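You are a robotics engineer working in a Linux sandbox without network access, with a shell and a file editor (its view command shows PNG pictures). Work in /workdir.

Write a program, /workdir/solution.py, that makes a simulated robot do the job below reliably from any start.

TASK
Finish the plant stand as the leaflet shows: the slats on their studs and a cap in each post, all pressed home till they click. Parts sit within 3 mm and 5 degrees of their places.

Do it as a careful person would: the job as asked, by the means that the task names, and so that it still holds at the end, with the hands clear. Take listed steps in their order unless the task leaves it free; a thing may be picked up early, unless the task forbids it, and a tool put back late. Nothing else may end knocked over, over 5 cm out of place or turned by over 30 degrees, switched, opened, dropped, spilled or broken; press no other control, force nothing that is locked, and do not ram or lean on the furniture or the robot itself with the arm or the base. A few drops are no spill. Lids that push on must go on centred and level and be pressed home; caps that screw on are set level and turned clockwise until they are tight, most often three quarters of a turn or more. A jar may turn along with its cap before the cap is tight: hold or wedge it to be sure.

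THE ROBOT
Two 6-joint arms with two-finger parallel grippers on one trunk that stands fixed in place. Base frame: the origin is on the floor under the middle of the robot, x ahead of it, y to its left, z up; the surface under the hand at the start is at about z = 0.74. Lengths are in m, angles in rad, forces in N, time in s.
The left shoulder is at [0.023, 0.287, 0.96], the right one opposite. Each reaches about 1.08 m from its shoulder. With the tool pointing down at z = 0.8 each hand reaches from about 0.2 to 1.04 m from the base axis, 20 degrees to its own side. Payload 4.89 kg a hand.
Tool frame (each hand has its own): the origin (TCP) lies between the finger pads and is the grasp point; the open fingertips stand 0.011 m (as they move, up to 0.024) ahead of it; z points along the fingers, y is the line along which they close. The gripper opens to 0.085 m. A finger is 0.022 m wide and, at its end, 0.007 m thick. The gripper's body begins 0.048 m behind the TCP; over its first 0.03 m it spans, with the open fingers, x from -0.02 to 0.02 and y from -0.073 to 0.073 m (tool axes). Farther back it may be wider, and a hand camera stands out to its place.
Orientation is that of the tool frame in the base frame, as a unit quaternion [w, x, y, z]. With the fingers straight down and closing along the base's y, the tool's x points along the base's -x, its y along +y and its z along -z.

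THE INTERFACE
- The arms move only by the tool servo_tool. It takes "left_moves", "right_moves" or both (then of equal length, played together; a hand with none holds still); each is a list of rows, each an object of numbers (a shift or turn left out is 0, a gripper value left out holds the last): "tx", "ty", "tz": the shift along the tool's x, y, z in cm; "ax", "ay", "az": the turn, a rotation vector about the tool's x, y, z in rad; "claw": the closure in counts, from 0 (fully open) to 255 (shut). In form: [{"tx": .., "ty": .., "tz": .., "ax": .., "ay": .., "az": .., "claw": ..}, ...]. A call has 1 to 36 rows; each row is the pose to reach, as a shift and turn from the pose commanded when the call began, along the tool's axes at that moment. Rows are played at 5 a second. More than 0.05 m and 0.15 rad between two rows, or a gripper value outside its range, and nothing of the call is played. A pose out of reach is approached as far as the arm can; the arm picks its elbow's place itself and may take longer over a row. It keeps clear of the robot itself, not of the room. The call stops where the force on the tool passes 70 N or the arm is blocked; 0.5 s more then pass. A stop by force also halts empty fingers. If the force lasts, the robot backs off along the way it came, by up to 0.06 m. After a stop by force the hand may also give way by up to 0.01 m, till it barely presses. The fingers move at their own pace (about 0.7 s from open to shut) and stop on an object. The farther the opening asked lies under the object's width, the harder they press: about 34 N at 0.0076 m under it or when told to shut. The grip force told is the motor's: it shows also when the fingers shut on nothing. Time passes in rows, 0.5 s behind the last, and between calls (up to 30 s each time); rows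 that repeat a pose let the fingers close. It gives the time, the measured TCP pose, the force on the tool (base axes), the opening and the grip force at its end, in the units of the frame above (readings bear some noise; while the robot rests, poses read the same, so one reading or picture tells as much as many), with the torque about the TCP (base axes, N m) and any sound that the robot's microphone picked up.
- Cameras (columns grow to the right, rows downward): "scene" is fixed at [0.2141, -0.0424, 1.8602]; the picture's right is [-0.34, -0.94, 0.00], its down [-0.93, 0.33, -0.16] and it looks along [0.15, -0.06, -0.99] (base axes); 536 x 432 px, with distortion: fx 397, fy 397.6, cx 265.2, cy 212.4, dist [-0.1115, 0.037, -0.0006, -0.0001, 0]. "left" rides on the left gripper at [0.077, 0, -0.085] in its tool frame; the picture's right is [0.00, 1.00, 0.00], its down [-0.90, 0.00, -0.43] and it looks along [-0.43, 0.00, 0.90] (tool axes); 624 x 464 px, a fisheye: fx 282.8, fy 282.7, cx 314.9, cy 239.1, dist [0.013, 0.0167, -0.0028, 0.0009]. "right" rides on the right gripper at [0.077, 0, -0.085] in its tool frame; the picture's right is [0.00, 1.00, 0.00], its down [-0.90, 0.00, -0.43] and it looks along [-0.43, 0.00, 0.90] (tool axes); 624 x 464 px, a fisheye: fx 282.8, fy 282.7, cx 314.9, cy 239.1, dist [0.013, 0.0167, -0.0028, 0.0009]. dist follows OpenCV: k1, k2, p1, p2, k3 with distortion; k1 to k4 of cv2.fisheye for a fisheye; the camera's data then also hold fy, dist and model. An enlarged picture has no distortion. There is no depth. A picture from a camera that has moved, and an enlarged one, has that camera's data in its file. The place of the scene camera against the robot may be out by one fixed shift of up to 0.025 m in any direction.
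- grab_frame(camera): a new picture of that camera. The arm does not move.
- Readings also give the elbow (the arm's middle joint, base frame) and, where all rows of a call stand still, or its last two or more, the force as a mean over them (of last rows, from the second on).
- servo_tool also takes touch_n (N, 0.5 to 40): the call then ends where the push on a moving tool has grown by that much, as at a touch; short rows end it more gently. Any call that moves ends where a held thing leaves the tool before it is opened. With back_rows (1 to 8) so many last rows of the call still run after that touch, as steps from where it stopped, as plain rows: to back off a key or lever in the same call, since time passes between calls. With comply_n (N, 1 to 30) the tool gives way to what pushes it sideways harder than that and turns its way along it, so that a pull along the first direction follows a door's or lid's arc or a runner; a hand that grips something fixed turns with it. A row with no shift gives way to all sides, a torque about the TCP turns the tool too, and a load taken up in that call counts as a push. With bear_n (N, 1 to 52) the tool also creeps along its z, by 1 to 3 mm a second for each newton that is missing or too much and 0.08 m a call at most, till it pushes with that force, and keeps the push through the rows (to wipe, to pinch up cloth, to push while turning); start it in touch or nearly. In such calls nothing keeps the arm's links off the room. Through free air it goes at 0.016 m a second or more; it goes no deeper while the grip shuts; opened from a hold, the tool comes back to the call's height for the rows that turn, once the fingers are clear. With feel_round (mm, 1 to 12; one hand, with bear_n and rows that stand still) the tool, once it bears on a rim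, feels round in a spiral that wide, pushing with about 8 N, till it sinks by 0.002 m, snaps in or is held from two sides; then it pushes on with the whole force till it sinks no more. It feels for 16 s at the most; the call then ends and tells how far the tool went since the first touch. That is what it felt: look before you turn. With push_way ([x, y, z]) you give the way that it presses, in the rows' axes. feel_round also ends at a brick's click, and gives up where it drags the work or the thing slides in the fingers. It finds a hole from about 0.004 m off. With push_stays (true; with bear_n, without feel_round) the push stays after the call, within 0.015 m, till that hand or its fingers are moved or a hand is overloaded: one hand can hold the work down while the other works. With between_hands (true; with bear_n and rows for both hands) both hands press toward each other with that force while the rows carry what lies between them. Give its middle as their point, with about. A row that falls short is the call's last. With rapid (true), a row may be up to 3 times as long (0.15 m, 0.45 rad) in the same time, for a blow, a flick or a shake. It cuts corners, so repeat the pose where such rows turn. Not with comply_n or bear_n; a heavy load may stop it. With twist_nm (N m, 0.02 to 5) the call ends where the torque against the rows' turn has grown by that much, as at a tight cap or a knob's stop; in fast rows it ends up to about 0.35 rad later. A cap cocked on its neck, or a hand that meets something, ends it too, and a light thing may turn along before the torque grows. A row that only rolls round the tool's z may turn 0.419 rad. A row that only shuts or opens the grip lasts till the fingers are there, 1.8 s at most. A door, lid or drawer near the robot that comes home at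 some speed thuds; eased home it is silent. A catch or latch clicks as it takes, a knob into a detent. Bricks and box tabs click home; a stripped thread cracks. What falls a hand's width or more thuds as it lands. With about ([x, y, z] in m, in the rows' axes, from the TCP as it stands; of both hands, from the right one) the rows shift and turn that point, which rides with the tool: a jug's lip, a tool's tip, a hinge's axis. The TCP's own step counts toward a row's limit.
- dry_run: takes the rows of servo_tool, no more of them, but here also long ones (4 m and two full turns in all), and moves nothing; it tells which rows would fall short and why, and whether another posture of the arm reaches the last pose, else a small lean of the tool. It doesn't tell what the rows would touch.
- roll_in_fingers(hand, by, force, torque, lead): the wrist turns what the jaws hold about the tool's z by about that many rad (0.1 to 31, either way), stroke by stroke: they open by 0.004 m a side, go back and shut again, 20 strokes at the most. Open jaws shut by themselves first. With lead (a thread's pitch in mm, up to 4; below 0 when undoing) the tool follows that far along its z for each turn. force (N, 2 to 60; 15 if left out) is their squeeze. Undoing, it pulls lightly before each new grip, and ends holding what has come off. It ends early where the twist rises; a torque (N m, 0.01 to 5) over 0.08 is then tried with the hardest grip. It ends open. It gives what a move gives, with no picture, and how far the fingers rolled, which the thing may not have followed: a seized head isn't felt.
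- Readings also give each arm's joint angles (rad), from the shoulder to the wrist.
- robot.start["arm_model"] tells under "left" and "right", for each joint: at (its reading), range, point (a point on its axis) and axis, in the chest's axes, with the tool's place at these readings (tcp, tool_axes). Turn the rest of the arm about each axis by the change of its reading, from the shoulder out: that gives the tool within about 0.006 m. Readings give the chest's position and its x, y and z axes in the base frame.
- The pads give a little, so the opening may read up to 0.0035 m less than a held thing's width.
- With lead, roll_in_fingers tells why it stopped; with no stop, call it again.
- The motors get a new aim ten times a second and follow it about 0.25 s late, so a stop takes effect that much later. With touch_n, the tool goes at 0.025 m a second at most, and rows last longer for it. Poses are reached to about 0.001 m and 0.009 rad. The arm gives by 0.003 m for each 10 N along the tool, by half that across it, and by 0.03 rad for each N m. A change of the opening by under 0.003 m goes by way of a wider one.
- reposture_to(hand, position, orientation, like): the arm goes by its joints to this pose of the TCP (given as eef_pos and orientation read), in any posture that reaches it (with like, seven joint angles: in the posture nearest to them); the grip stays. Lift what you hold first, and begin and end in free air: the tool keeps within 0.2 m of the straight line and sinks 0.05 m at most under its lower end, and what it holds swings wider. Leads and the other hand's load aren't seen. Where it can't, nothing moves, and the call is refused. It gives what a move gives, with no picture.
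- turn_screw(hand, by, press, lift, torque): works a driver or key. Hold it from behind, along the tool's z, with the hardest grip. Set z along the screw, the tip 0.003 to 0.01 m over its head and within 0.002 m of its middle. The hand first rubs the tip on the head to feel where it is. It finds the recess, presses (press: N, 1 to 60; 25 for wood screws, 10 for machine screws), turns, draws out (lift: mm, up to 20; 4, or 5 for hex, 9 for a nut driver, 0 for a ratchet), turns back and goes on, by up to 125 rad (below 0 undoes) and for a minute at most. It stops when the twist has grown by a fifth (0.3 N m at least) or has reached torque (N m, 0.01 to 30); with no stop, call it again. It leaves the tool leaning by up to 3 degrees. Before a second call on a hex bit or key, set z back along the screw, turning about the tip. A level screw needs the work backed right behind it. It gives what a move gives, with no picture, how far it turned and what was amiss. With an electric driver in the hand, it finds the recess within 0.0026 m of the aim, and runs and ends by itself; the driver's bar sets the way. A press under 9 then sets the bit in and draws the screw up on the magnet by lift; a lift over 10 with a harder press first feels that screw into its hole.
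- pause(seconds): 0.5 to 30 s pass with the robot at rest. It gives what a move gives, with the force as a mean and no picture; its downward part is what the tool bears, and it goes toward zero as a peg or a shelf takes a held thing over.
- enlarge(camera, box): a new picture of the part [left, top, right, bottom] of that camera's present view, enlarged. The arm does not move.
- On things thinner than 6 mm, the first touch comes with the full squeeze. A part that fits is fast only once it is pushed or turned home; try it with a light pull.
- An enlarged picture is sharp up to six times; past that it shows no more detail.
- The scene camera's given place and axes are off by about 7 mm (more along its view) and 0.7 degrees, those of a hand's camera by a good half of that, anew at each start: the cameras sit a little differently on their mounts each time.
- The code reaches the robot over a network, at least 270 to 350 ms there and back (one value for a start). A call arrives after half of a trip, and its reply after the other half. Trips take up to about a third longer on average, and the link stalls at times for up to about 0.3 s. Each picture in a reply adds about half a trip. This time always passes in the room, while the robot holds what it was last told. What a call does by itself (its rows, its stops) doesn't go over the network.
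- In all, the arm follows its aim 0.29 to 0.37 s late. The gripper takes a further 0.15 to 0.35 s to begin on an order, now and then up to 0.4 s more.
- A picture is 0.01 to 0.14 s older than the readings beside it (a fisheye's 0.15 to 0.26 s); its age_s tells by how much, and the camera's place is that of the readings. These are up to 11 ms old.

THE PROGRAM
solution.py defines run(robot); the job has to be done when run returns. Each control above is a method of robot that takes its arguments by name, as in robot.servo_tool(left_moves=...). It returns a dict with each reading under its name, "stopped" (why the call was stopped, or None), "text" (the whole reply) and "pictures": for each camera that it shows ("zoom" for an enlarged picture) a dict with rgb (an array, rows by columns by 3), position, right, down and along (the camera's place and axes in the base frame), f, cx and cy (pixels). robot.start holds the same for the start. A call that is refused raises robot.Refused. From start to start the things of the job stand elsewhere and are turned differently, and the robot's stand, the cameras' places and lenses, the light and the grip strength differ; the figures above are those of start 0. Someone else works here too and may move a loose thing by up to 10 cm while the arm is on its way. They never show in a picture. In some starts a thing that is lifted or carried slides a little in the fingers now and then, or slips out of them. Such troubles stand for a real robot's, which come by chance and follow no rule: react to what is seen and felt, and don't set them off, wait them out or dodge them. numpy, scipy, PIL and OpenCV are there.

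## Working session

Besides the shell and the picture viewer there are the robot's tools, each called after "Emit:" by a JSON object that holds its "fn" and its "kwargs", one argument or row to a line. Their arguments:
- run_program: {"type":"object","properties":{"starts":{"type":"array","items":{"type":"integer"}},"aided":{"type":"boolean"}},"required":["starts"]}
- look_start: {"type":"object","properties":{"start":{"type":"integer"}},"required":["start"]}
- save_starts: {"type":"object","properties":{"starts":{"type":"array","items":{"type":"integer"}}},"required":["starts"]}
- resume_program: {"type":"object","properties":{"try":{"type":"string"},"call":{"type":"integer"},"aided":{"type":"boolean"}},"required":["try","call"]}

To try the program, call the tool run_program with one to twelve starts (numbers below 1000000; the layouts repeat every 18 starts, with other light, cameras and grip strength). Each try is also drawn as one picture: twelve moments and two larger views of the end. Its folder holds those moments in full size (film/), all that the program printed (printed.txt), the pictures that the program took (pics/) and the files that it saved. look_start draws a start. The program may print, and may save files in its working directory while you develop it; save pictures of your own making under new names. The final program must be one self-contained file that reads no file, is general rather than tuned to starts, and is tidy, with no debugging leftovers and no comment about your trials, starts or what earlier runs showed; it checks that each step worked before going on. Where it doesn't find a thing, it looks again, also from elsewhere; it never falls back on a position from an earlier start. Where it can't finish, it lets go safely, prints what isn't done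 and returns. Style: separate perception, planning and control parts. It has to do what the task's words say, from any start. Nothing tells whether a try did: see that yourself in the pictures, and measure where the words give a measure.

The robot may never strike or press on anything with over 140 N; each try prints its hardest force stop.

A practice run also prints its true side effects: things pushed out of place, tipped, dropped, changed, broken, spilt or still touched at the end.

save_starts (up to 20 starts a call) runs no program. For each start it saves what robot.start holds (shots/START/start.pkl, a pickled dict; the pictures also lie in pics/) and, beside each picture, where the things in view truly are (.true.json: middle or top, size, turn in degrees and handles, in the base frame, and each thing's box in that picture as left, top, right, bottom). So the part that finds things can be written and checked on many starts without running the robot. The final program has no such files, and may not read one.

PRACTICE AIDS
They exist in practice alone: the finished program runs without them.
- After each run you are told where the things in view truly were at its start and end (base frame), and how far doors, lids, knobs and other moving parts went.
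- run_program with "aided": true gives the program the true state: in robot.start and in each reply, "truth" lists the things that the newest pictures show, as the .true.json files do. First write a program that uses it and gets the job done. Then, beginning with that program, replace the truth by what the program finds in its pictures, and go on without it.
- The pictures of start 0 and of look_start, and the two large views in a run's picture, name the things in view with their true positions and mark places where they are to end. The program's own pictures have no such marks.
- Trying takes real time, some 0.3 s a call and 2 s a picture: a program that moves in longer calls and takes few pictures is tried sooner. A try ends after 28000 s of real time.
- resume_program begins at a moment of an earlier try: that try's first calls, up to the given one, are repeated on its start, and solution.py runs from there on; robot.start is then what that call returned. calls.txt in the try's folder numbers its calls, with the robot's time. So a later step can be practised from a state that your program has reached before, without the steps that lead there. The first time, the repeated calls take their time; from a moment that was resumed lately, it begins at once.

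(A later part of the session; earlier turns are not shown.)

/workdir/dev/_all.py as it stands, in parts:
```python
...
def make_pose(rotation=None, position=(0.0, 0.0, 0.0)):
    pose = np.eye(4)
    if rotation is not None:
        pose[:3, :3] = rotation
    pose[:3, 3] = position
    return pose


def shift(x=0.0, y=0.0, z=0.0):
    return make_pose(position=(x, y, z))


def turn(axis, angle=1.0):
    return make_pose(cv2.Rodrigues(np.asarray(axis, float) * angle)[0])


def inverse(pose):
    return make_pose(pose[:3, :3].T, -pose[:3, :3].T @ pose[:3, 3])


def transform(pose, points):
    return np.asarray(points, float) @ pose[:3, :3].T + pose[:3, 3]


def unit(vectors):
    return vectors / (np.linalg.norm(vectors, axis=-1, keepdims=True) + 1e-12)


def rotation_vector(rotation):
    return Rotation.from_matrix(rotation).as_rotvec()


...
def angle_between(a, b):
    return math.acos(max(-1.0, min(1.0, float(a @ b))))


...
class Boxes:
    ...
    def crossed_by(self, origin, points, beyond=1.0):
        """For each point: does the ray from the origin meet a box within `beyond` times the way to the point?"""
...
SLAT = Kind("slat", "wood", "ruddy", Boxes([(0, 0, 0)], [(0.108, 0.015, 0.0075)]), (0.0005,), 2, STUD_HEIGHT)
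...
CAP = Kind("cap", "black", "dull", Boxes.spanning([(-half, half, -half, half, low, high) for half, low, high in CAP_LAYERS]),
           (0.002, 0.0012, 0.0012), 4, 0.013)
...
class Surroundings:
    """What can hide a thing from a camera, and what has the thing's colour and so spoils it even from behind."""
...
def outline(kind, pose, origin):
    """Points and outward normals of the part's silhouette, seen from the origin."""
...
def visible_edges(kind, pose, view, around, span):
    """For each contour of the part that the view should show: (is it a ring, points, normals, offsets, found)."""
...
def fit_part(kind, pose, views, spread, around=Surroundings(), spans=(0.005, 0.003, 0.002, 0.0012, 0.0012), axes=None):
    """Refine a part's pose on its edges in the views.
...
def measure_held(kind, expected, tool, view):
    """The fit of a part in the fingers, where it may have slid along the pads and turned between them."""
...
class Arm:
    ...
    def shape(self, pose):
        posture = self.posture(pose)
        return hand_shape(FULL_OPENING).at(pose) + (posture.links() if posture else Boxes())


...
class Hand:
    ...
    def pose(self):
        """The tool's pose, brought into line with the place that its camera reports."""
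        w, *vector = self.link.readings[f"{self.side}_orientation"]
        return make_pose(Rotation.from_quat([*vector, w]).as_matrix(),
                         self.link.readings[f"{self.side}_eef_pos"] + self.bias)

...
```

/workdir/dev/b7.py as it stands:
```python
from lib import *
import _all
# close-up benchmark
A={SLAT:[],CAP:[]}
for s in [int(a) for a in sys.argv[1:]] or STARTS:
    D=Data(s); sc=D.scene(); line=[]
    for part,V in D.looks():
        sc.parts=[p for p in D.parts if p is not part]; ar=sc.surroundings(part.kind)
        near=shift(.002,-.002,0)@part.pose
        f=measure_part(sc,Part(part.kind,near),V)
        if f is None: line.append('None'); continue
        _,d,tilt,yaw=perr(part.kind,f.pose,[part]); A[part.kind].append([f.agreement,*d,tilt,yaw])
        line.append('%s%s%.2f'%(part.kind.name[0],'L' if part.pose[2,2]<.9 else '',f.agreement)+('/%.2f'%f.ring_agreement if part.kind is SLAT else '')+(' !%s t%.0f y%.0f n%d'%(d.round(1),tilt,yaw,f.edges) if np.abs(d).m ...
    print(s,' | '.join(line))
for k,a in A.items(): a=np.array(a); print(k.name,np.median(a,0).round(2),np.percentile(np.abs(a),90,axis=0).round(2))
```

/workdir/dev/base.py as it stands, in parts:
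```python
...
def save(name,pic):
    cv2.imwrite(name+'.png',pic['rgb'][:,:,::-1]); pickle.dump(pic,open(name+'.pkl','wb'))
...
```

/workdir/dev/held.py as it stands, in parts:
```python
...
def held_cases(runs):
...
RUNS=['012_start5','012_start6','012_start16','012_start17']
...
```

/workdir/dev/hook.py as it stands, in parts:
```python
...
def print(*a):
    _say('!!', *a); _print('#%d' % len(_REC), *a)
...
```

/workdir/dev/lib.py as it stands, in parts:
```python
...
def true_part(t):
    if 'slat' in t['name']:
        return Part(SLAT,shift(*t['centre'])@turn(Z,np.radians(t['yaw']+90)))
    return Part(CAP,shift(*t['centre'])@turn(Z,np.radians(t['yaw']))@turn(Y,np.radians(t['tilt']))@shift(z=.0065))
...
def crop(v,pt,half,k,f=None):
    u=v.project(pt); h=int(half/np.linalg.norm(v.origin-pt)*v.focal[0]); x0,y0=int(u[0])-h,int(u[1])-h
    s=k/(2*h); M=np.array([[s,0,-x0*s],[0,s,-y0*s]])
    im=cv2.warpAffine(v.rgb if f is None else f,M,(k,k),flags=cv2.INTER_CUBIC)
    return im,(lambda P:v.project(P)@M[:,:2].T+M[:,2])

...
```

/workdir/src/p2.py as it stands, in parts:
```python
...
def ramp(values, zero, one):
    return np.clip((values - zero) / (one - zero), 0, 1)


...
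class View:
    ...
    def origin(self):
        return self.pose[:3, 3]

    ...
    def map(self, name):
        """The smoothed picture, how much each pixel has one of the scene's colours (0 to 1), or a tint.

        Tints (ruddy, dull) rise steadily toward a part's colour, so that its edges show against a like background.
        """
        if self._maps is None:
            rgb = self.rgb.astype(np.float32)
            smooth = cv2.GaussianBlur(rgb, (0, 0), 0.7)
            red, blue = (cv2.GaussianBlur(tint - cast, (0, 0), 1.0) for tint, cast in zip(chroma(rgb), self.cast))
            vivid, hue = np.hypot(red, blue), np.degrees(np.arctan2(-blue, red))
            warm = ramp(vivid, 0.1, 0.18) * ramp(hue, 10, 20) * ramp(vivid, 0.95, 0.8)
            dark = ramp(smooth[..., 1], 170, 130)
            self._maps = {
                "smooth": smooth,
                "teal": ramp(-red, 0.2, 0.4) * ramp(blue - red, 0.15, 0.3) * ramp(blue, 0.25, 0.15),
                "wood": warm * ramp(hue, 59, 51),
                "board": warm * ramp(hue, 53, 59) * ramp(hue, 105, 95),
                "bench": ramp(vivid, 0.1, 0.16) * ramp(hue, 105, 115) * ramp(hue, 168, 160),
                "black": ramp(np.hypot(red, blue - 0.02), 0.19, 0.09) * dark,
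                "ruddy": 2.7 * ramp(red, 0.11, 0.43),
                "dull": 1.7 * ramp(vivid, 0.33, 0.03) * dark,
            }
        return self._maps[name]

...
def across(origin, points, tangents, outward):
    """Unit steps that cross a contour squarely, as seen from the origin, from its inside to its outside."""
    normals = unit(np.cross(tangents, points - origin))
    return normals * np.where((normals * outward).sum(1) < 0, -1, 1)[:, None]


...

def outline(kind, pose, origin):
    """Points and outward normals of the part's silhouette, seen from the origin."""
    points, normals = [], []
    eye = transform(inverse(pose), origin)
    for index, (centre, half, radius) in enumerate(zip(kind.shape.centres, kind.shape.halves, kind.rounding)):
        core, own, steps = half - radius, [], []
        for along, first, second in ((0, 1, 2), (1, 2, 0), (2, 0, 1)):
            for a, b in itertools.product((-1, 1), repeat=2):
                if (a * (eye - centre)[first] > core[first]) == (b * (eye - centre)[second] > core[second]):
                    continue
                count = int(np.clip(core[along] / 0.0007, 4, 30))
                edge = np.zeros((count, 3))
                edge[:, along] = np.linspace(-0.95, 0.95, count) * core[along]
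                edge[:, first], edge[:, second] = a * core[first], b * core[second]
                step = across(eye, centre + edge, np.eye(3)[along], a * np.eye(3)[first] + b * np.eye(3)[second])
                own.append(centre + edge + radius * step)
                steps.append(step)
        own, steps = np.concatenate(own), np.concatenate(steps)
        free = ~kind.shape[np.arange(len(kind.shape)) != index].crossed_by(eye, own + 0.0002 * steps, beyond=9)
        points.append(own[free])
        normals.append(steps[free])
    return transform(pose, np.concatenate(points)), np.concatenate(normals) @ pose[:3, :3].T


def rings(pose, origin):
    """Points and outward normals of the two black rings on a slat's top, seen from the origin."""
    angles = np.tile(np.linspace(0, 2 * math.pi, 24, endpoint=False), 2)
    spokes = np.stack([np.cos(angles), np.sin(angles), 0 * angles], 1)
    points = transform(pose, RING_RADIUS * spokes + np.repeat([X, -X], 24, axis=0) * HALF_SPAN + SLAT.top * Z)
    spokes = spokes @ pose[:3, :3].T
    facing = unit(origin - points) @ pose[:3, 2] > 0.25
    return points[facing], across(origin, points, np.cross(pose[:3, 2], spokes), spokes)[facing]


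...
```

View /tmp/a.png

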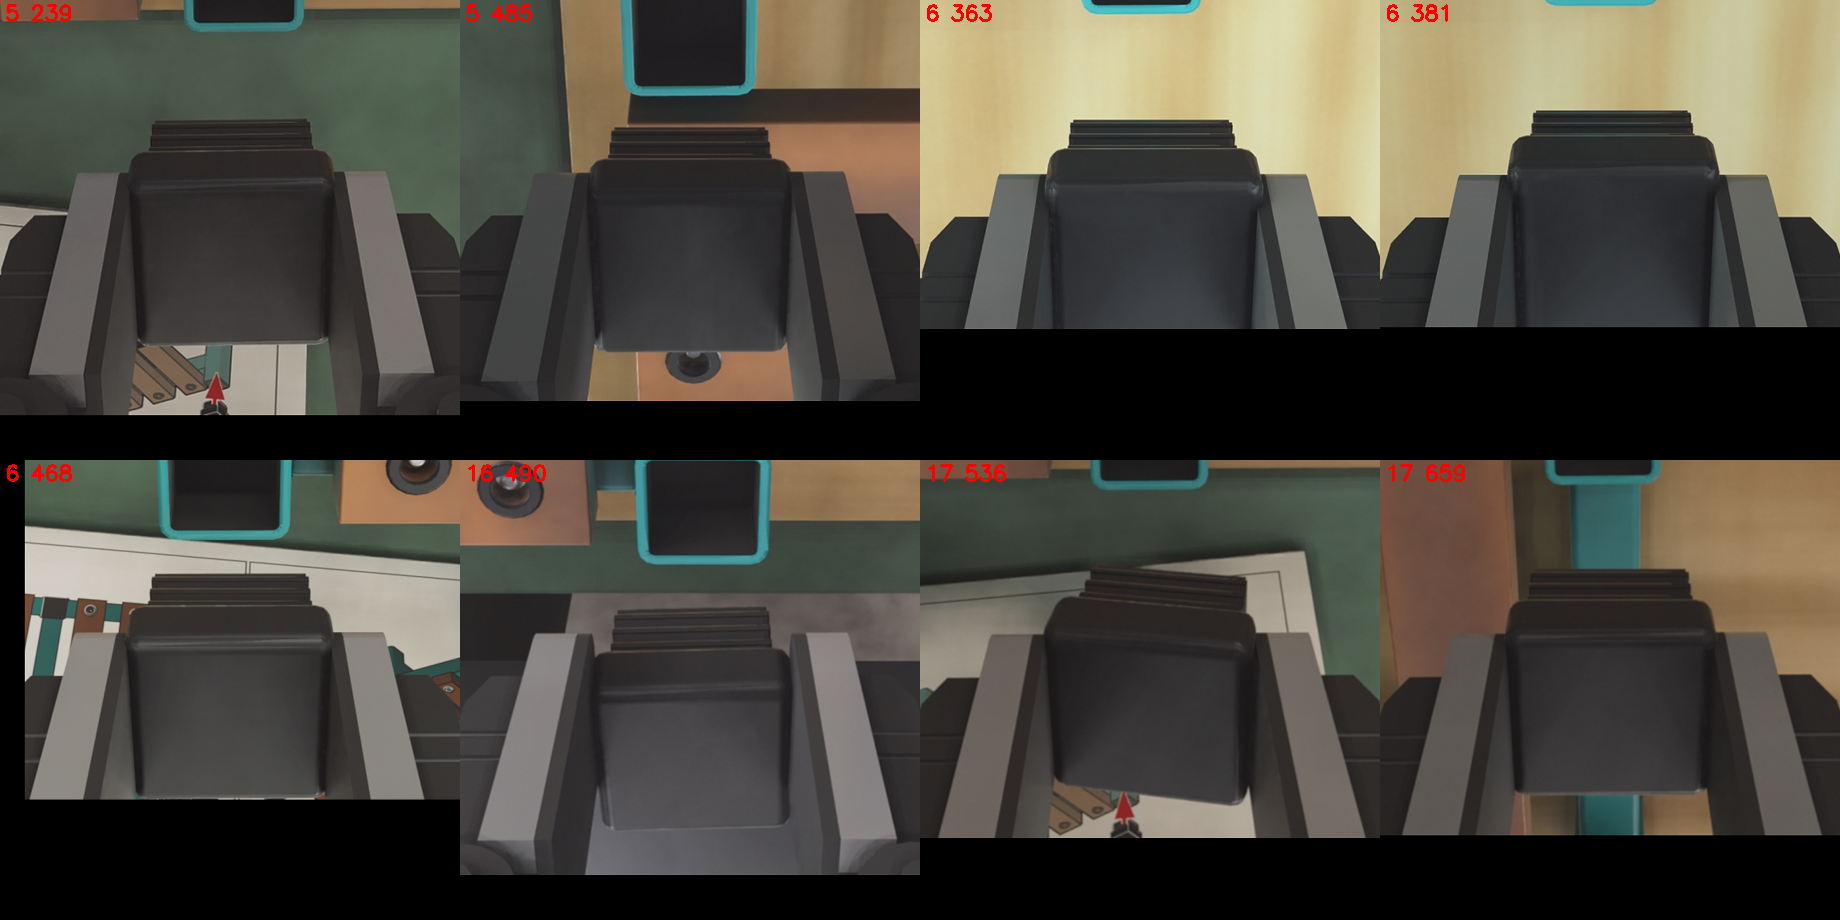

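```bash
cd /workdir; cut -c1-200 runs/012_start17/log.txt | awk '/^#44[5-9]|^#4[5-9][0-9]|^#5[0-3][0-9]|^!!/' | head -90; for s in 5 6 16 17; do grep plan_transfer runs/012_start$s/log.txt | cut -c1-100; done
```

```text
!! low slat 1: the slat is no longer where it was
!! low slat 2: the stand's posts are not to be seen
!! low slat 2: the stand's posts are not to be seen
!! low slat 2: the seat of low slat 2 cannot be made out
!! low slat 2: the stand's posts are not to be seen
!! low slat 2: the stand's posts are not to be seen
#449 settle   off[-0.9 -0.7  0.4 -5.7  2.  -1.2] bias[ 0.1  0.7 -0.7] 
#450 feel   F5 left0.8 off[-0.4  0.4  0.9] f[-0.1 -0.2  0.4] 
#451 feel   F16 left5.4 off[-0.2 -0.6  5.4] f[-4.1 -6.1 13.3] 
#452 set_opening   33.6 -> 34.2 f[ 0.8 -0.1  0.3] 
#456 feel   F5 left-0.0 off[ 0.   0.3 -0. ] f[ 0.3 -0.1 -0.4] 
#457 feel   F20 left17.5 off[ 0.   0.  17.5] f[-0.1 -0.2  1.5] 
#458 feel   F30 left22.5 off[-0.2 -0.4 22.5] f[-0.3 -0.7  1.4] 
#459 feel   F40 left27.5 off[ 0.   0.1 27.5] f[0.4 1.4 2.6] 
#463 feel   F5 left0.3 off[ 0.7 -0.5  0.3] f[ 1.1  0.6 -0.2] 
#464 feel   F20 left17.5 off[ 0.2  0.5 17.5] f[ 0.5 -0.6  1.7] 
#465 feel   F30 left22.5 off[ 0.   0.  22.5] f[0.8 0.  0.8] 
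#466 feel   F40 left27.5 off[ 0.   0.1 27.5] f[ 1.  -0.3  1.1] 
#473 measure_part    cap [269.2 440.9 752.8] ag0.43/0.00 n176 [268.1 441. ] z752.8 tilt77 err[ 0.2  0.5 -0.6] yaw166/75 tilt77/77 
#476 measure_part    cap [269.2 440.9 752.8] ag0.48/0.00 n234 [268.1 441. ] z752.8 tilt77 err[ 0.2  0.5 -0.6] yaw166/75 tilt77/77 
#480 measure_part    cap [269.2 440.9 752.8] ag0.51/0.00 n310 [268.1 441. ] z752.9 tilt77 err[ 0.2  0.4 -0.5] yaw166/75 tilt77/77 
#480 measure_part    cap [269.2 440.9 752.8] ag0.51/0.00 n310 [268.1 441. ] z752.9 tilt77 err[ 0.2  0.4 -0.5] yaw166/75 tilt77/77 
#480 update_parts 0 slats 6 caps 
#480 plan_transfer === cap 1 right stage[556.4 320.8] lean7/7 open47 cost2.11 (9s)
#490 feel   F5 left-1.5 off[ 0.6  1.  -1.5] f[ 0.2 -0.5  0.4] 
#491 set_opening   0.0 -> 25.2 f[-0.3 -0.4 -0.6] 
#492 feel   F8 left-0.4 off[-0.7 -1.3  0.4] f[-0.6  0.  -1. ] 
#496 feel   F3 left2.2 off[-1.4 -0.9  2.2] f[ 0.  -0.3 -0.3] 
#497 set_opening   36.0 -> 36.3 f[ 0.  -0.5  0.1] 
#505 measure_part    cap [554.9 319.9 763. ] ag0.61/0.00 n158 [554.8 318.4] z762.8 tilt77 err[-0.4  0.  -0.6] yaw89/-1 tilt77/77 
#507 measure_part    cap [554.9 319.9 763. ] ag0.68/0.00 n230 [555.  318.3] z762.9 tilt77 err[-0.2 -0.  -0.6] yaw89/-1 tilt77/77 
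#509 measure_part    cap [554.9 319.9 763. ] ag0.69/0.00 n312 [555.1 318.3] z762.9 tilt77 err[-0.1 -0.  -0.6] yaw88/-1 tilt77/77 
#509 measure_part    cap [554.9 319.9 763. ] ag0.69/0.00 n312 [555.1 318.3] z762.9 tilt77 err[-0.1 -0.  -0.6] yaw88/-1 tilt77/77 
#509 measure_part    cap [676.7 130.1 767.1] ag0.23/0.00 n49 [672.  126.4] z744.1 tilt180 err[ 117.  -185.6  -11.4] yaw180/-1 tilt180/77 
#509 admit cap [676.7 130.1 767.1] ag0.00 True err[ 121.7 -181.9   -1.4] yaw0/-1 tilt0/77 
#509 measure_part    cap [672.7 154.1 767.1] ag0.12/0.00 n39 [670.3 160.3] z744.1 tilt180 err[ 115.3 -151.7  -11.4] yaw-174/-1 tilt180/77 
#509 measure_part    cap [658.8 216.1 767.1] ag0.21/0.00 n84 [659.6 226.2] z752.8 tilt77 err[109.9 -89.2 -10.6] yaw147/-1 tilt77/77 
#509 measure_part    cap [656.8 194.1 767.1] ag0.27/0.00 n67 [669.2 183.6] z757.1 tilt0 err[ 114.2 -128.4  -11.4] yaw6/-1 tilt0/77 
#509 measure_part    cap [658.8 172.1 767.1] ag0.12/0.00 n42 [668.4 157.5] z752.8 tilt77 err[ 112.4 -148.2  -10.7] yaw-81/-1 tilt77/77 
#509 update_parts 0 slats 7 caps 
#509 plan_transfer === cap 1 left stage[556.4 320.8] lean47/30 open47 cost1.84 
#514 feel   F5 left-0.9 off[-1.5 -0.9 -0.4] f[ 0.4  0.3 -0.1] 
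#515 set_opening   0.0 -> 25.2 f[-0.1  0.5  1.1] 
#516 feel   F8 left-0.2 off[ 1.4 -0.4  0.2] f[ 0.2 -0.1  0.1] 
#521 feel   F3 left2.1 off[ 0.2 -0.2  2. ] f[ 0.6 -0.9  0.2] 
#522 set_opening   36.0 -> 35.9 f[ 0.  -0.2 -0.1] 
#528 measure_part    cap [556.6 320.5 767.2] ag0.91/0.00 n136 [557.  320.9] z768.0 tilt11 err[ 0.2 -1.3  0.6] yaw-90/-180 tilt11/0 
#528 measure_part    cap [556.6 320.5 767.2] ag0.91/0.00 n136 [557.  320.9] z768.0 tilt11 err[ 0.2 -1.3  0.6] yaw-90/-180 tilt11/0 
#528 measure_part    cap [676.7 130.1 767.1] ag0.00/0.00 n0 [676.7 130.1] z767.1 tilt0  
#528 measure_part    cap [654.6 222.5 767.1] ag0.16/0.00 n98 [667.3 224.8] z744.1 tilt180 err[110.3 -96.2 -10.4] yaw-172/-180 tilt180/0 
#528 admit cap [654.6 222.5 767.1] ag0.00 True err[ 97.6 -98.5  -0.4] yaw0/-180 tilt0/0 
#528 update_parts 0 slats 8 caps 
#528 plan_transfer === cap 1 left seat lean11/0 open47 cost0.30 
#532 feel   F5 left-0.4 off[ 0.6  0.1 -0.4] f[ 0.   0.3 -0.4] 
#533 set_opening   0.0 -> 26.1 f[0.2 0.3 0.3] 
#534 feel   F8 left-0.1 off[-0.4 -0.1  0.1] f[ 1.3 -0.4 -0.1] 
#536 measure_held ag0.28/0.00 n40 d[  1.8  -0.2  -0.1  -0.  -94.8  -0.1] err[-0.6 -1.2  0.9] yaw-90/-179 tilt5/11 
#536 relocate n1 moved[ 0.2 -0.6 -0.6] err[-0.2 -0.   0.1] yaw-0/-90 tilt0/0
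!! cap 2: there is no free way for the right hand
#62 plan_transfer === low slat 1 left seat lean0/0 open52 cost0.21 
#88 plan_transfer === low slat 2 left seat lean0/0 open52 cost0.13 
#114 plan_transfer === low slat 3 left seat lean0/0 open52 cost0.17 
#142 plan_transfer === high slat 1 right seat lean1/0 open52 cost0.19 
#171 plan_transfer === high slat 2 right seat lean1/0 open52 cost0.81 
#198 plan_transfer === high slat 3 right seat lean0/0 open52 cost0.19 
#227 plan_transfer === cap 1 left seat lean0/0 open47 cost0.33 
#258 plan_transfer === cap 2 left seat lean0/0 open47 cost0.37 
#286 plan_transfer === cap 3 left seat lean0/0 open47 cost0.56 
#321 plan_transfer === cap 4 left stage[315.4 109.7] lean5/5 open47 cost1.02 (12s)
#340 plan_transfer === cap 4 left stage[395.4 269.7] lean17/60 open47 cost3.45 
#357 plan_transfer === cap 4 left seat lean0/0 open47 cost0.53 
#394 plan_transfer === cap 5 right stage[ 355.5 -370.3] lean54/49 open47 cost3.74 (8s)
#420 plan_transfer === cap 5 left stage[ 475.5 -290.3] lean7/7 open47 cost1.80 (4s)
#448 plan_transfer === cap 5 right stage[ 555.5 -290.3] lean7/7 open47 cost0.53 (8s)
#462 plan_transfer === cap 5 right stage[ 555.5 -290.3] lean35/42 open47 cost1.88 
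#477 plan_transfer === cap 5 right seat lean0/0 open47 cost0.17 
#504 plan_transfer === cap 6 right stage[ 395.5 -290.3] lean23/54 open47 cost2.18 
#524 plan_transfer === cap 6 right stage[ 515.5 -290.3] lean54/49 open47 cost3.57 (4s)
#542 plan_transfer === cap 6 right stage[ 395.5 -290.3] lean23/54 open47 cost2.94 
#562 plan_transfer === cap 6 right seat lean0/0 open47 cost0.37 
#58 plan_transfer === low slat 1 left seat lean0/0 open52 cost1.00 
#85 plan_transfer === low slat 2 left seat lean3/0 open52 cost0.89 
#129 plan_transfer === low slat 3 left seat lean12/12 open52 cost1.35 
#171 plan_transfer === high slat 1 right seat lean1/0 open52 cost0.04 
#192 plan_transfer === high slat 1 right seat lean1/0 open52 cost0.04 
#220 plan_transfer === high slat 2 right seat lean0/0 open52 cost0.05 
#246 plan_transfer === high slat 3 left seat lean13/0 open52 cost1.42 
#277 plan_transfer === cap 1 left seat lean18/18 open47 cost2.29 
#315 plan_transfer === cap 2 left stage[859.3 157.5] lean41/36 open47 cost1.78 
#332 plan_transfer === cap 2 left seat lean0/0 open47 cost0.21 
#356 plan_transfer === cap 2 left seat lean3/6 open47 cost0.98 
#399 plan_transfer === cap 3 right seat lean18/18 open47 cost2.31 
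#431 plan_transfer === cap 4 left seat lean0/0 open47 cost0.46 
#461 plan_transfer === cap 5 right seat lean0/0 open47 cost0.23 
#487 plan_transfer === cap 6 right seat lean0/0 open47 cost0.16 
#63 plan_transfer === low slat 1 left seat lean0/0 open52 cost0.27 
#88 plan_transfer === low slat 2 left seat lean0/0 open52 cost0.24 
#113 plan_transfer === low slat 3 left seat lean0/0 open52 cost0.24 
#149 plan_transfer === high slat 1 right seat lean0/0 open52 cost0.26 
#177 plan_transfer === high slat 2 right seat lean0/0 open52 cost0.18 
#203 plan_transfer === high slat 3 right seat lean1/0 open52 cost0.23 
#243 plan_transfer === cap 1 left seat lean6/6 open47 cost0.89 
#286 plan_transfer === cap 2 right stage[346.6 270.6] lean13/13 open44 cost2.05 (13s)
#311 plan_transfer === cap 2 right stage[346.6 270.6] lean41/36 open47 cost3.13 
#334 plan_transfer === cap 2 left seat lean6/6 open47 cost0.98 
#360 plan_transfer === cap 3 right seat lean12/12 open47 cost2.01 
#406 plan_transfer === cap 4 right stage[ 467.2 -289.2] lean17/60 open47 cost2.63 
#423 plan_transfer === cap 4 right seat lean0/0 open47 cost0.42 
#452 plan_transfer === cap 5 right seat lean0/0 open47 cost0.32 
#480 plan_transfer === cap 6 left seat lean6/6 open47 cost2.29 (5s)
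#62 plan_transfer === low slat 1 left seat lean1/0 open52 cost0.17 
#68 plan_transfer === low slat 1 left seat lean1/0 open52 cost0.20 
#92 plan_transfer === low slat 2 left seat lean0/0 open52 cost0.11 
#114 plan_transfer === low slat 2 left seat lean1/0 open52 cost0.78 
#181 plan_transfer === low slat 2 right seat lean1/0 open52 cost0.49 
#223 plan_transfer === low slat 2 right seat lean1/0 open52 cost0.50 
#255 plan_transfer === low slat 2 right seat lean1/0 open44 cost0.73 
#299 plan_transfer === low slat 2 left seat lean1/0 open52 cost0.12 
#326 plan_transfer === low slat 3 left seat lean1/0 open52 cost0.11 
#361 plan_transfer === high slat 1 right seat lean0/0 open44 cost0.97 
#406 plan_transfer === high slat 2 right seat lean1/0 open52 cost0.16 
#435 plan_transfer === high slat 3 right seat lean0/0 open52 cost0.17 
#480 plan_transfer === cap 1 right stage[556.4 320.8] lean7/7 open47 cost2.11 (9s)
#509 plan_transfer === cap 1 left stage[556.4 320.8] lean47/30 open47 cost1.84 
#528 plan_transfer === cap 1 left seat lean11/0 open47 cost0.30 
#601 plan_transfer === cap 2 left stage[396.4 320.9] lean7/7 open47 cost0.80 (4s)
#622 plan_transfer === cap 2 right stage[ 396.2 -239.1] lean23/54 open47 cost2.74 
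#629 plan_transfer === cap 2 right stage[316.3  80.9] lean23/54 open47 cost3.05 
#651 plan_transfer === cap 2 left seat lean0/0 open47 cost0.45 
#695 plan_transfer === cap 3 right seat lean0/0 open47 cost0.54 
```

```bash
cd /workdir; cat > dev/h3.py <<'EOF'
from held import *
import _all
def cases():
    f='/tmp/held.pkl'
    C=held_cases(RUNS); out=[]
    for c in C:
        t=c['truth']
        if t['tilt']>(3 if c['kind'] is CAP else 1): continue
        p=true_part({**t,'tilt':0}).pose
        # square to the pads
        y=c['tool'][:3,1]; a=min((p@turn(Z,k*np.pi/2) for k in range(4)),key=lambda q:angle_between(q[:3,1],y))
        if c['kind'] is CAP or True:
            ax=np.cross(a[:3,1],y); a=make_pose(turn(ax)[:3,:3]@a[:3,:3],a[:3,3])
        c['true']=a; out.append(c)
    return out
if __name__=='__main__':
  C=cases(); rng=np.random.default_rng(0)
  for kind in (CAP,SLAT):
    if len(sys.argv)>1 and sys.argv[1]!=kind.name: continue
    for off in [(0,0),(3,0),(-3,0),(0,-5),(0,5),(3,-7),(-5,-3)]:
        E=[]
        for c in C:
            if c['kind'] is not kind: continue
            tool=c['tool']; exp=shift(*tool[:3,:3]@np.array([off[0],0,off[1]])/1000)@c['true']
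            f=measure_held(kind,exp,tool,c['view'])
            tip=(0,0,-.0175 if kind is CAP else 0)
            e=np.r_[(transform(f.pose,tip)-transform(c['true'],tip))@tool[:3,:3]*1000,np.degrees(rotation_vector(f.pose[:3,:3]@c['true'][:3,:3].T)@tool[:3,:3])[1],f.agreement,f.edges]; E.append(e)
            if (off==(0,0) and len(sys.argv)>2) or (abs(e[0])>1.8 or abs(e[2])>2.5) and len(sys.argv)>2: print('  ',c['run'],c['n'],e.round(2))
        E=np.array(E); print(kind.name,off,'med',np.median(E,0).round(2),'p90',np.percentile(np.abs(E[:,:4]),90,axis=0).round(2),'max',np.abs(E[:,:4]).max(0).round(1),'minag %.2f'%E[:,4].min())
EOF
time python3 dev/h3.py
```

```text
cap (0, 0) med [-0.72  0.02 -0.07 -1.88  0.45 32.  ] p90 [ 3.64  0.29  1.42 16.8 ] max [ 4.5  0.8  3.5 23.3] minag 0.20
cap (3, 0) med [-0.52  0.05 -0.29 -0.97  0.47 32.  ] p90 [ 5.29  0.31  1.45 15.85] max [23.8  1.8  3.9 24.6] minag 0.20
cap (-3, 0) med [-0.6   0.03 -0.13 -3.91  0.47 32.  ] p90 [ 3.15  0.29  1.24 17.09] max [ 4.   0.8  2.6 21.8] minag 0.20
cap (0, -5) med [ 2.87 -0.11 -5.14  1.28  0.42 39.  ] p90 [ 8.95  0.33  8.16 32.22] max [ 9.   0.6  9.  33.1] minag 0.20
cap (0, 5) med [-3.   -0.    4.64  3.82  0.4  33.  ] p90 [19.63  0.26  5.01 16.45] max [21.8  1.9  5.2 17.1] minag 0.20
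cap (3, -7) med [ 4.18 -0.06 -7.78  1.86  0.4  40.  ] p90 [10.96  0.32 11.89 35.97] max [12.3  0.5 12.4 36.7] minag 0.20
cap (-5, -3) med [ 1.23 -0.01 -2.97 -2.01  0.43 36.  ] p90 [ 5.22  0.33  4.02 25.59] max [ 5.8  0.9  4.2 27. ] minag 0.20
slat (0, 0) med [ 0.23  0.    0.64 -0.01  0.9  90.  ] p90 [1.35 0.78 1.18 0.57] max [2.2 1.2 1.5 0.9] minag 0.61
slat (3, 0) med [ 0.27 -0.02  0.55 -0.13  0.89 90.  ] p90 [0.89 0.76 1.24 0.6 ] max [1.7 1.2 1.6 1. ] minag 0.61
slat (-3, 0) med [ 0.2  -0.06  0.61 -0.02  0.89 90.  ] p90 [2.09 0.79 1.31 0.65] max [3.2 1.2 1.6 1. ] minag 0.61
slat (0, -5) med [ 0.09  0.06 -1.59 -1.15  0.89 87.  ] p90 [0.74 0.66 4.01 3.02] max [1.1 1.2 4.5 3.7] minag 0.60
slat (0, 5) med [ 0.36 -0.04  1.41 -0.01  0.88 98.  ] p90 [2.59 0.91 3.04 1.15] max [3.8 1.2 4.1 1.6] minag 0.61
slat (3, -7) med [ 0.22  0.03 -3.8  -2.35  0.88 79.  ] p90 [1.31 0.63 5.96 4.13] max [3.8 1.2 6.4 4.6] minag 0.61
slat (-5, -3) med [ 0.12 -0.05 -0.14 -0.25  0.89 88.  ] p90 [0.9  0.67 1.11 1.22] max [2.7 1.2 3.5 3.7] minag 0.59
real	0m53.205s
user	0m52.720s
sys	0m0.668s
```

```bash
cd /workdir; cat > dev/h4.py <<'EOF'
from h3 import *
C=[c for c in cases() if c['kind'] is CAP]
pick=[('5',267),('5',485),('6',363),('6',440),('16',490),('16',461)]
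ims=[]
for s,n in pick:
    c=[c for c in C if c['run']=='012_start'+s and c['n']==n][0]; v=c['view']
    f=fit_part(CAP,c['true'],[v],[.004,.0007,.002,.005,.005,.005],spans=(.002,.0012,.0008,.0008),axes=c['tool'][:3,:3]) if len(sys.argv)<2 else measure_held(CAP,c['true'],c['tool'],v)
    im,P=crop(v,transform(c['tool'],(0,0,.024)),.021,620); im=(255*(im/255.)**.6).astype(np.uint8)
    pts,nrm=outline(CAP,f.pose,v.origin)
    for u in P(pts): cv2.circle(im,tuple(int(round(x)) for x in u),1,(0,0,255),-1)
    for _,pts,nrm,off,found in visible_edges(CAP,f.pose,v,Surroundings(),.0012):
        for u,ok in zip(P(pts+off[:,None]*nrm),found): cv2.circle(im,tuple(int(round(x)) for x in u),2,(0,255,0) if ok else (255,0,0),-1)
    cv2.putText(im,f'{s} {n} {f.agreement:.2f} {(((f.pose-c["true"])[:3,3]@c["tool"][:3,:3])*1000).round(1)}',(5,20),0,.7,(255,0,0),2); ims.append(im)
Image.fromarray(np.vstack([np.hstack(ims[:3]),np.hstack(ims[3:])])).save('/tmp/a.png')
EOF
python3 dev/h4.py
```

```text
(no output)
```

View /tmp/a.png

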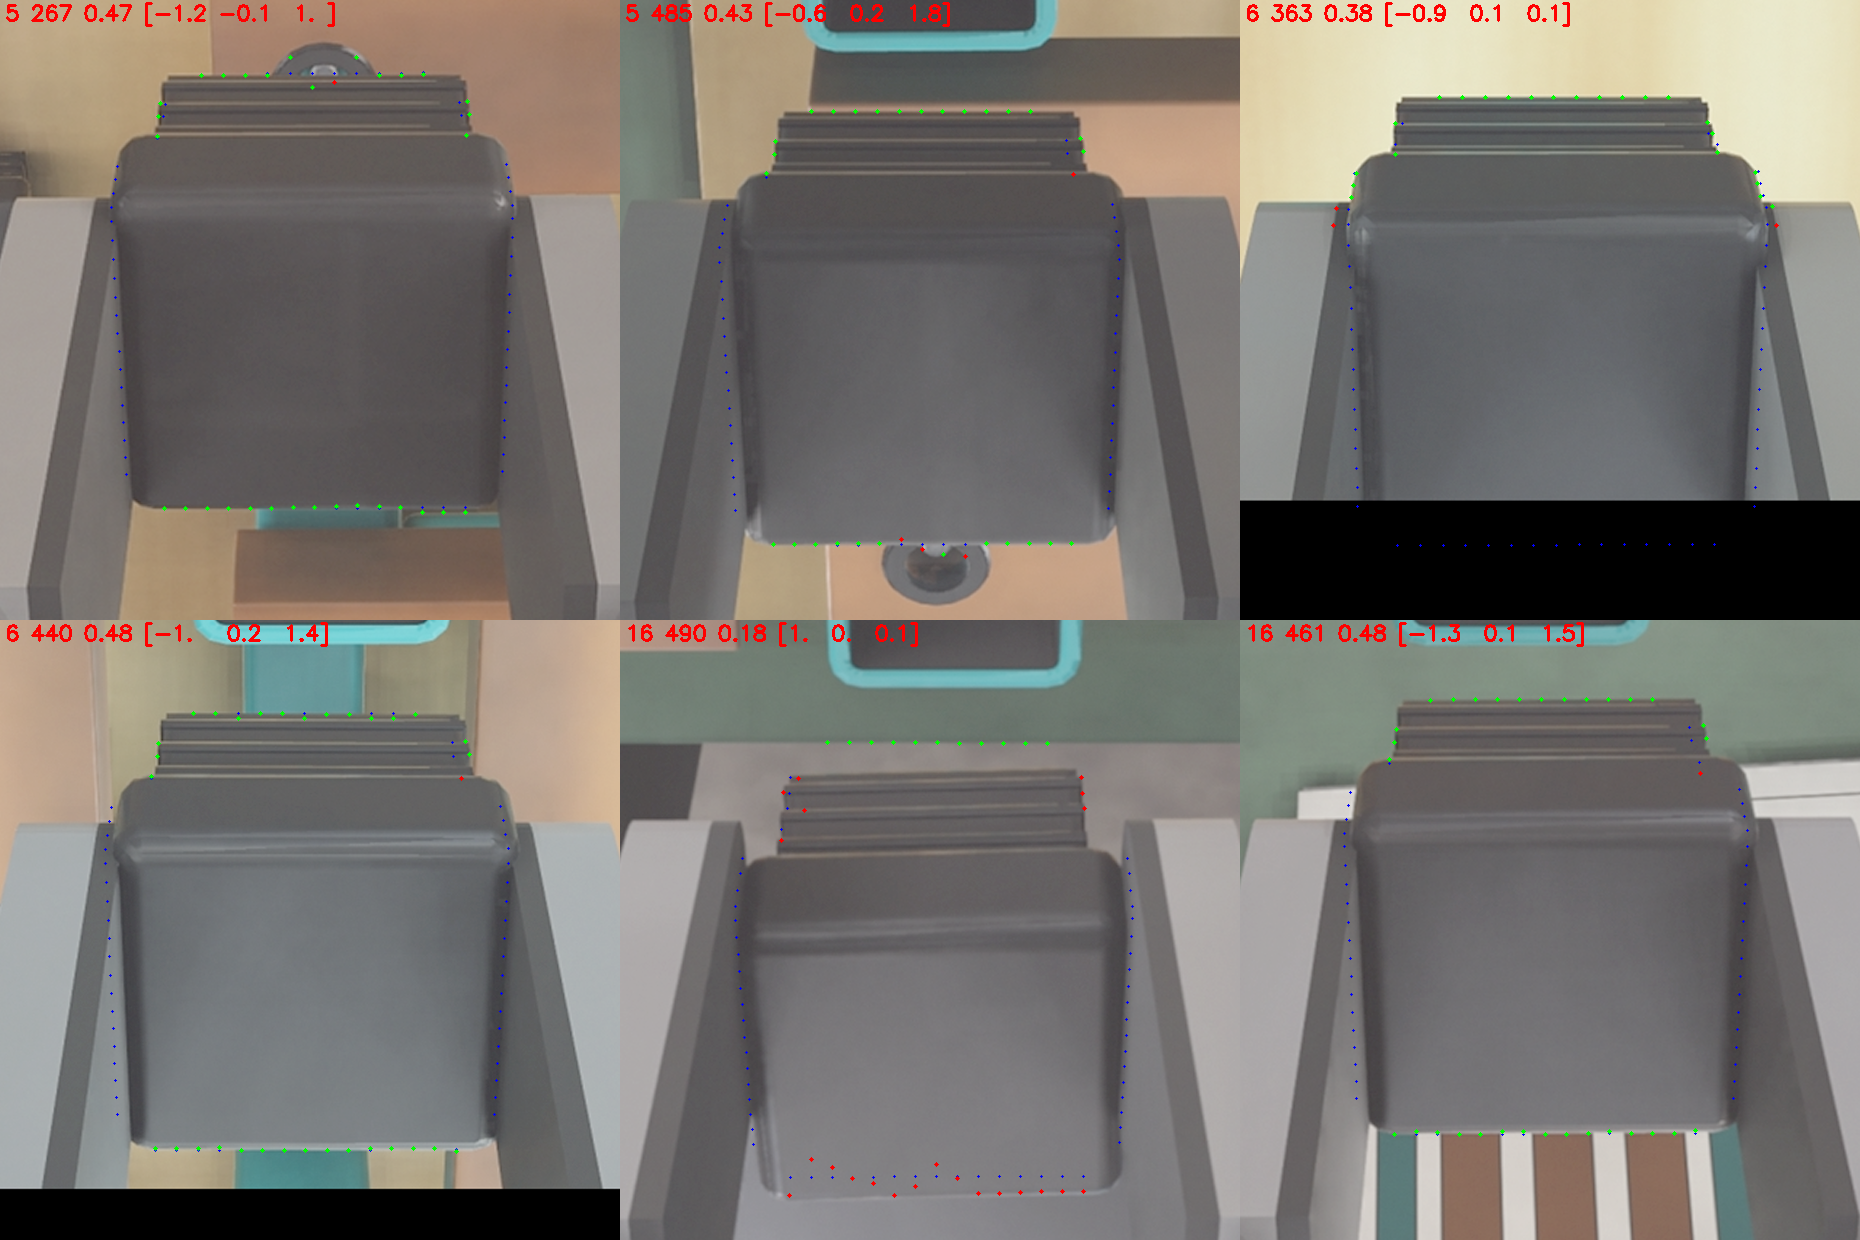

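```bash
cd /workdir; cp -r src /tmp/src_v2; python3 - <<'EOF'
import re
s=open('src/p2.py').read()
old=s[s.index('def outline(kind'):s.index('def rings(')]
new='''def outline(kind, pose, origin):
    """Points and outward normals of the part's silhouette, seen from the origin."""
    points, normals = [], []
    eye = transform(inverse(pose), origin)
    for index, (centre, half, radius) in enumerate(zip(kind.shape.centres, kind.shape.halves, kind.rounding)):
        core, own, steps, corners = half - radius, [], [], {}
        for along, first, second in ((0, 1, 2), (1, 2, 0), (2, 0, 1)):
            for a, b in itertools.product((-1, 1), repeat=2):
                if (a * (eye - centre)[first] > core[first]) == (b * (eye - centre)[second] > core[second]):
                    continue
                way, outward = np.eye(3)[along], a * np.eye(3)[first] + b * np.eye(3)[second]
                count = int(np.clip(core[along] / 0.0006, 4, 30))
                own.append(centre + core * (outward + np.linspace(-0.95, 0.95, count)[:, None] * way))
                steps.append(across(eye, own[-1], way, outward))
                for end in (-1, 1):
                    corners.setdefault(tuple(outward + end * way), []).append(steps[-1][0])
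        for signs, (before, after) in corners.items() if radius > 0.0015 else ():
            own.append(np.tile(centre + core * signs, (3, 1)))
            steps.append(unit(np.linspace(before, after, 5)[1:-1]))
        steps = np.concatenate(steps)
        own = np.concatenate(own) + radius * steps
        free = ~kind.shape[np.arange(len(kind.shape)) != index].crossed_by(eye, own + 0.0002 * steps, beyond=9)
        points.append(own[free])
        normals.append(steps[free])
    return transform(pose, np.concatenate(points)), np.concatenate(normals) @ pose[:3, :3].T


'''
s=s.replace(old,new)
s=s.replace('''"dull": 1.7 * ramp(vivid, 0.33, 0.03) * dark,''','''"dull": 1.5 * ramp(vivid, 0.33, 0.03) * dark - 0.8 * np.log(smooth[..., 1] + 15),''')
open('src/p2.py','w').write(s)
EOF
python3 dev/h4.py; cp /tmp/a.png /tmp/b.png; time python3 dev/b7.py 2 11 17 26; mkdir -p /tmp/new; cp src/p2.py /tmp/new/; cp /tmp/src_v2/p2.py src/p2.py; python3 dev/b7.py 2 11 17 26; cp /tmp/new/p2.py src/p2.py
```

```text
2 s0.89/1.00 | s0.90/1.00 | c0.87 | c0.93 | cL0.85 | cL0.81 | c0.89 | c0.75
11 s0.87/1.00 | s1.00/1.00 ![ 0.5 -0.6 -0.9] t28 y28 n356 | c0.97 | c0.92 | c0.92 | cL0.67 | c0.85 | cL0.82
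17 s0.88/0.99 | s0.86/1.00 ![0.1 0.4 0.1] t4 y4 n356 | c1.00 | cL0.81 | cL0.57 | c0.90 | c0.78 | c0.79
26 s0.94/1.00 | s0.89/1.00 | cL0.65 | c0.96 | c0.75 | c0.89 | c0.91 | c0.78
slat [ 0.89  0.16 -0.1   0.3   0.59  0.59] [ 0.96  0.39  0.84  0.81 11.29 11.29]
cap [ 0.85  0.24  0.05 -0.44  0.    0.18] [0.95 0.54 0.98 0.73 0.01 0.84]
2 s0.89/1.00 | s0.90/1.00 | c0.85 | c0.90 | cL0.87 | cL0.82 | c0.90 | c0.73
11 s0.87/1.00 | s1.00/1.00 ![ 0.5 -0.6 -1. ] t28 y28 n332 | c0.98 | c0.95 | c0.90 | cL0.68 | c0.82 | cL0.83
17 s0.88/0.98 | s0.84/1.00 ![0.1 0.3 0.2] t5 y5 n332 | c1.00 | cL0.71 | cL0.53 | c0.94 | c0.77 | c0.86
26 s0.95/1.00 | s0.89/1.00 | cL0.63 | c0.98 | c0.74 | c0.86 | c0.90 | c0.79
slat [ 0.89  0.16 -0.1   0.29  0.61  0.61] [ 0.96  0.39  0.83  0.83 12.13 12.13]
cap [ 0.85  0.26  0.04 -0.44  0.    0.19] [0.97 0.52 1.03 0.73 0.01 0.75]
real	0m15.175s
user	0m15.157s
sys	0m0.139s
```

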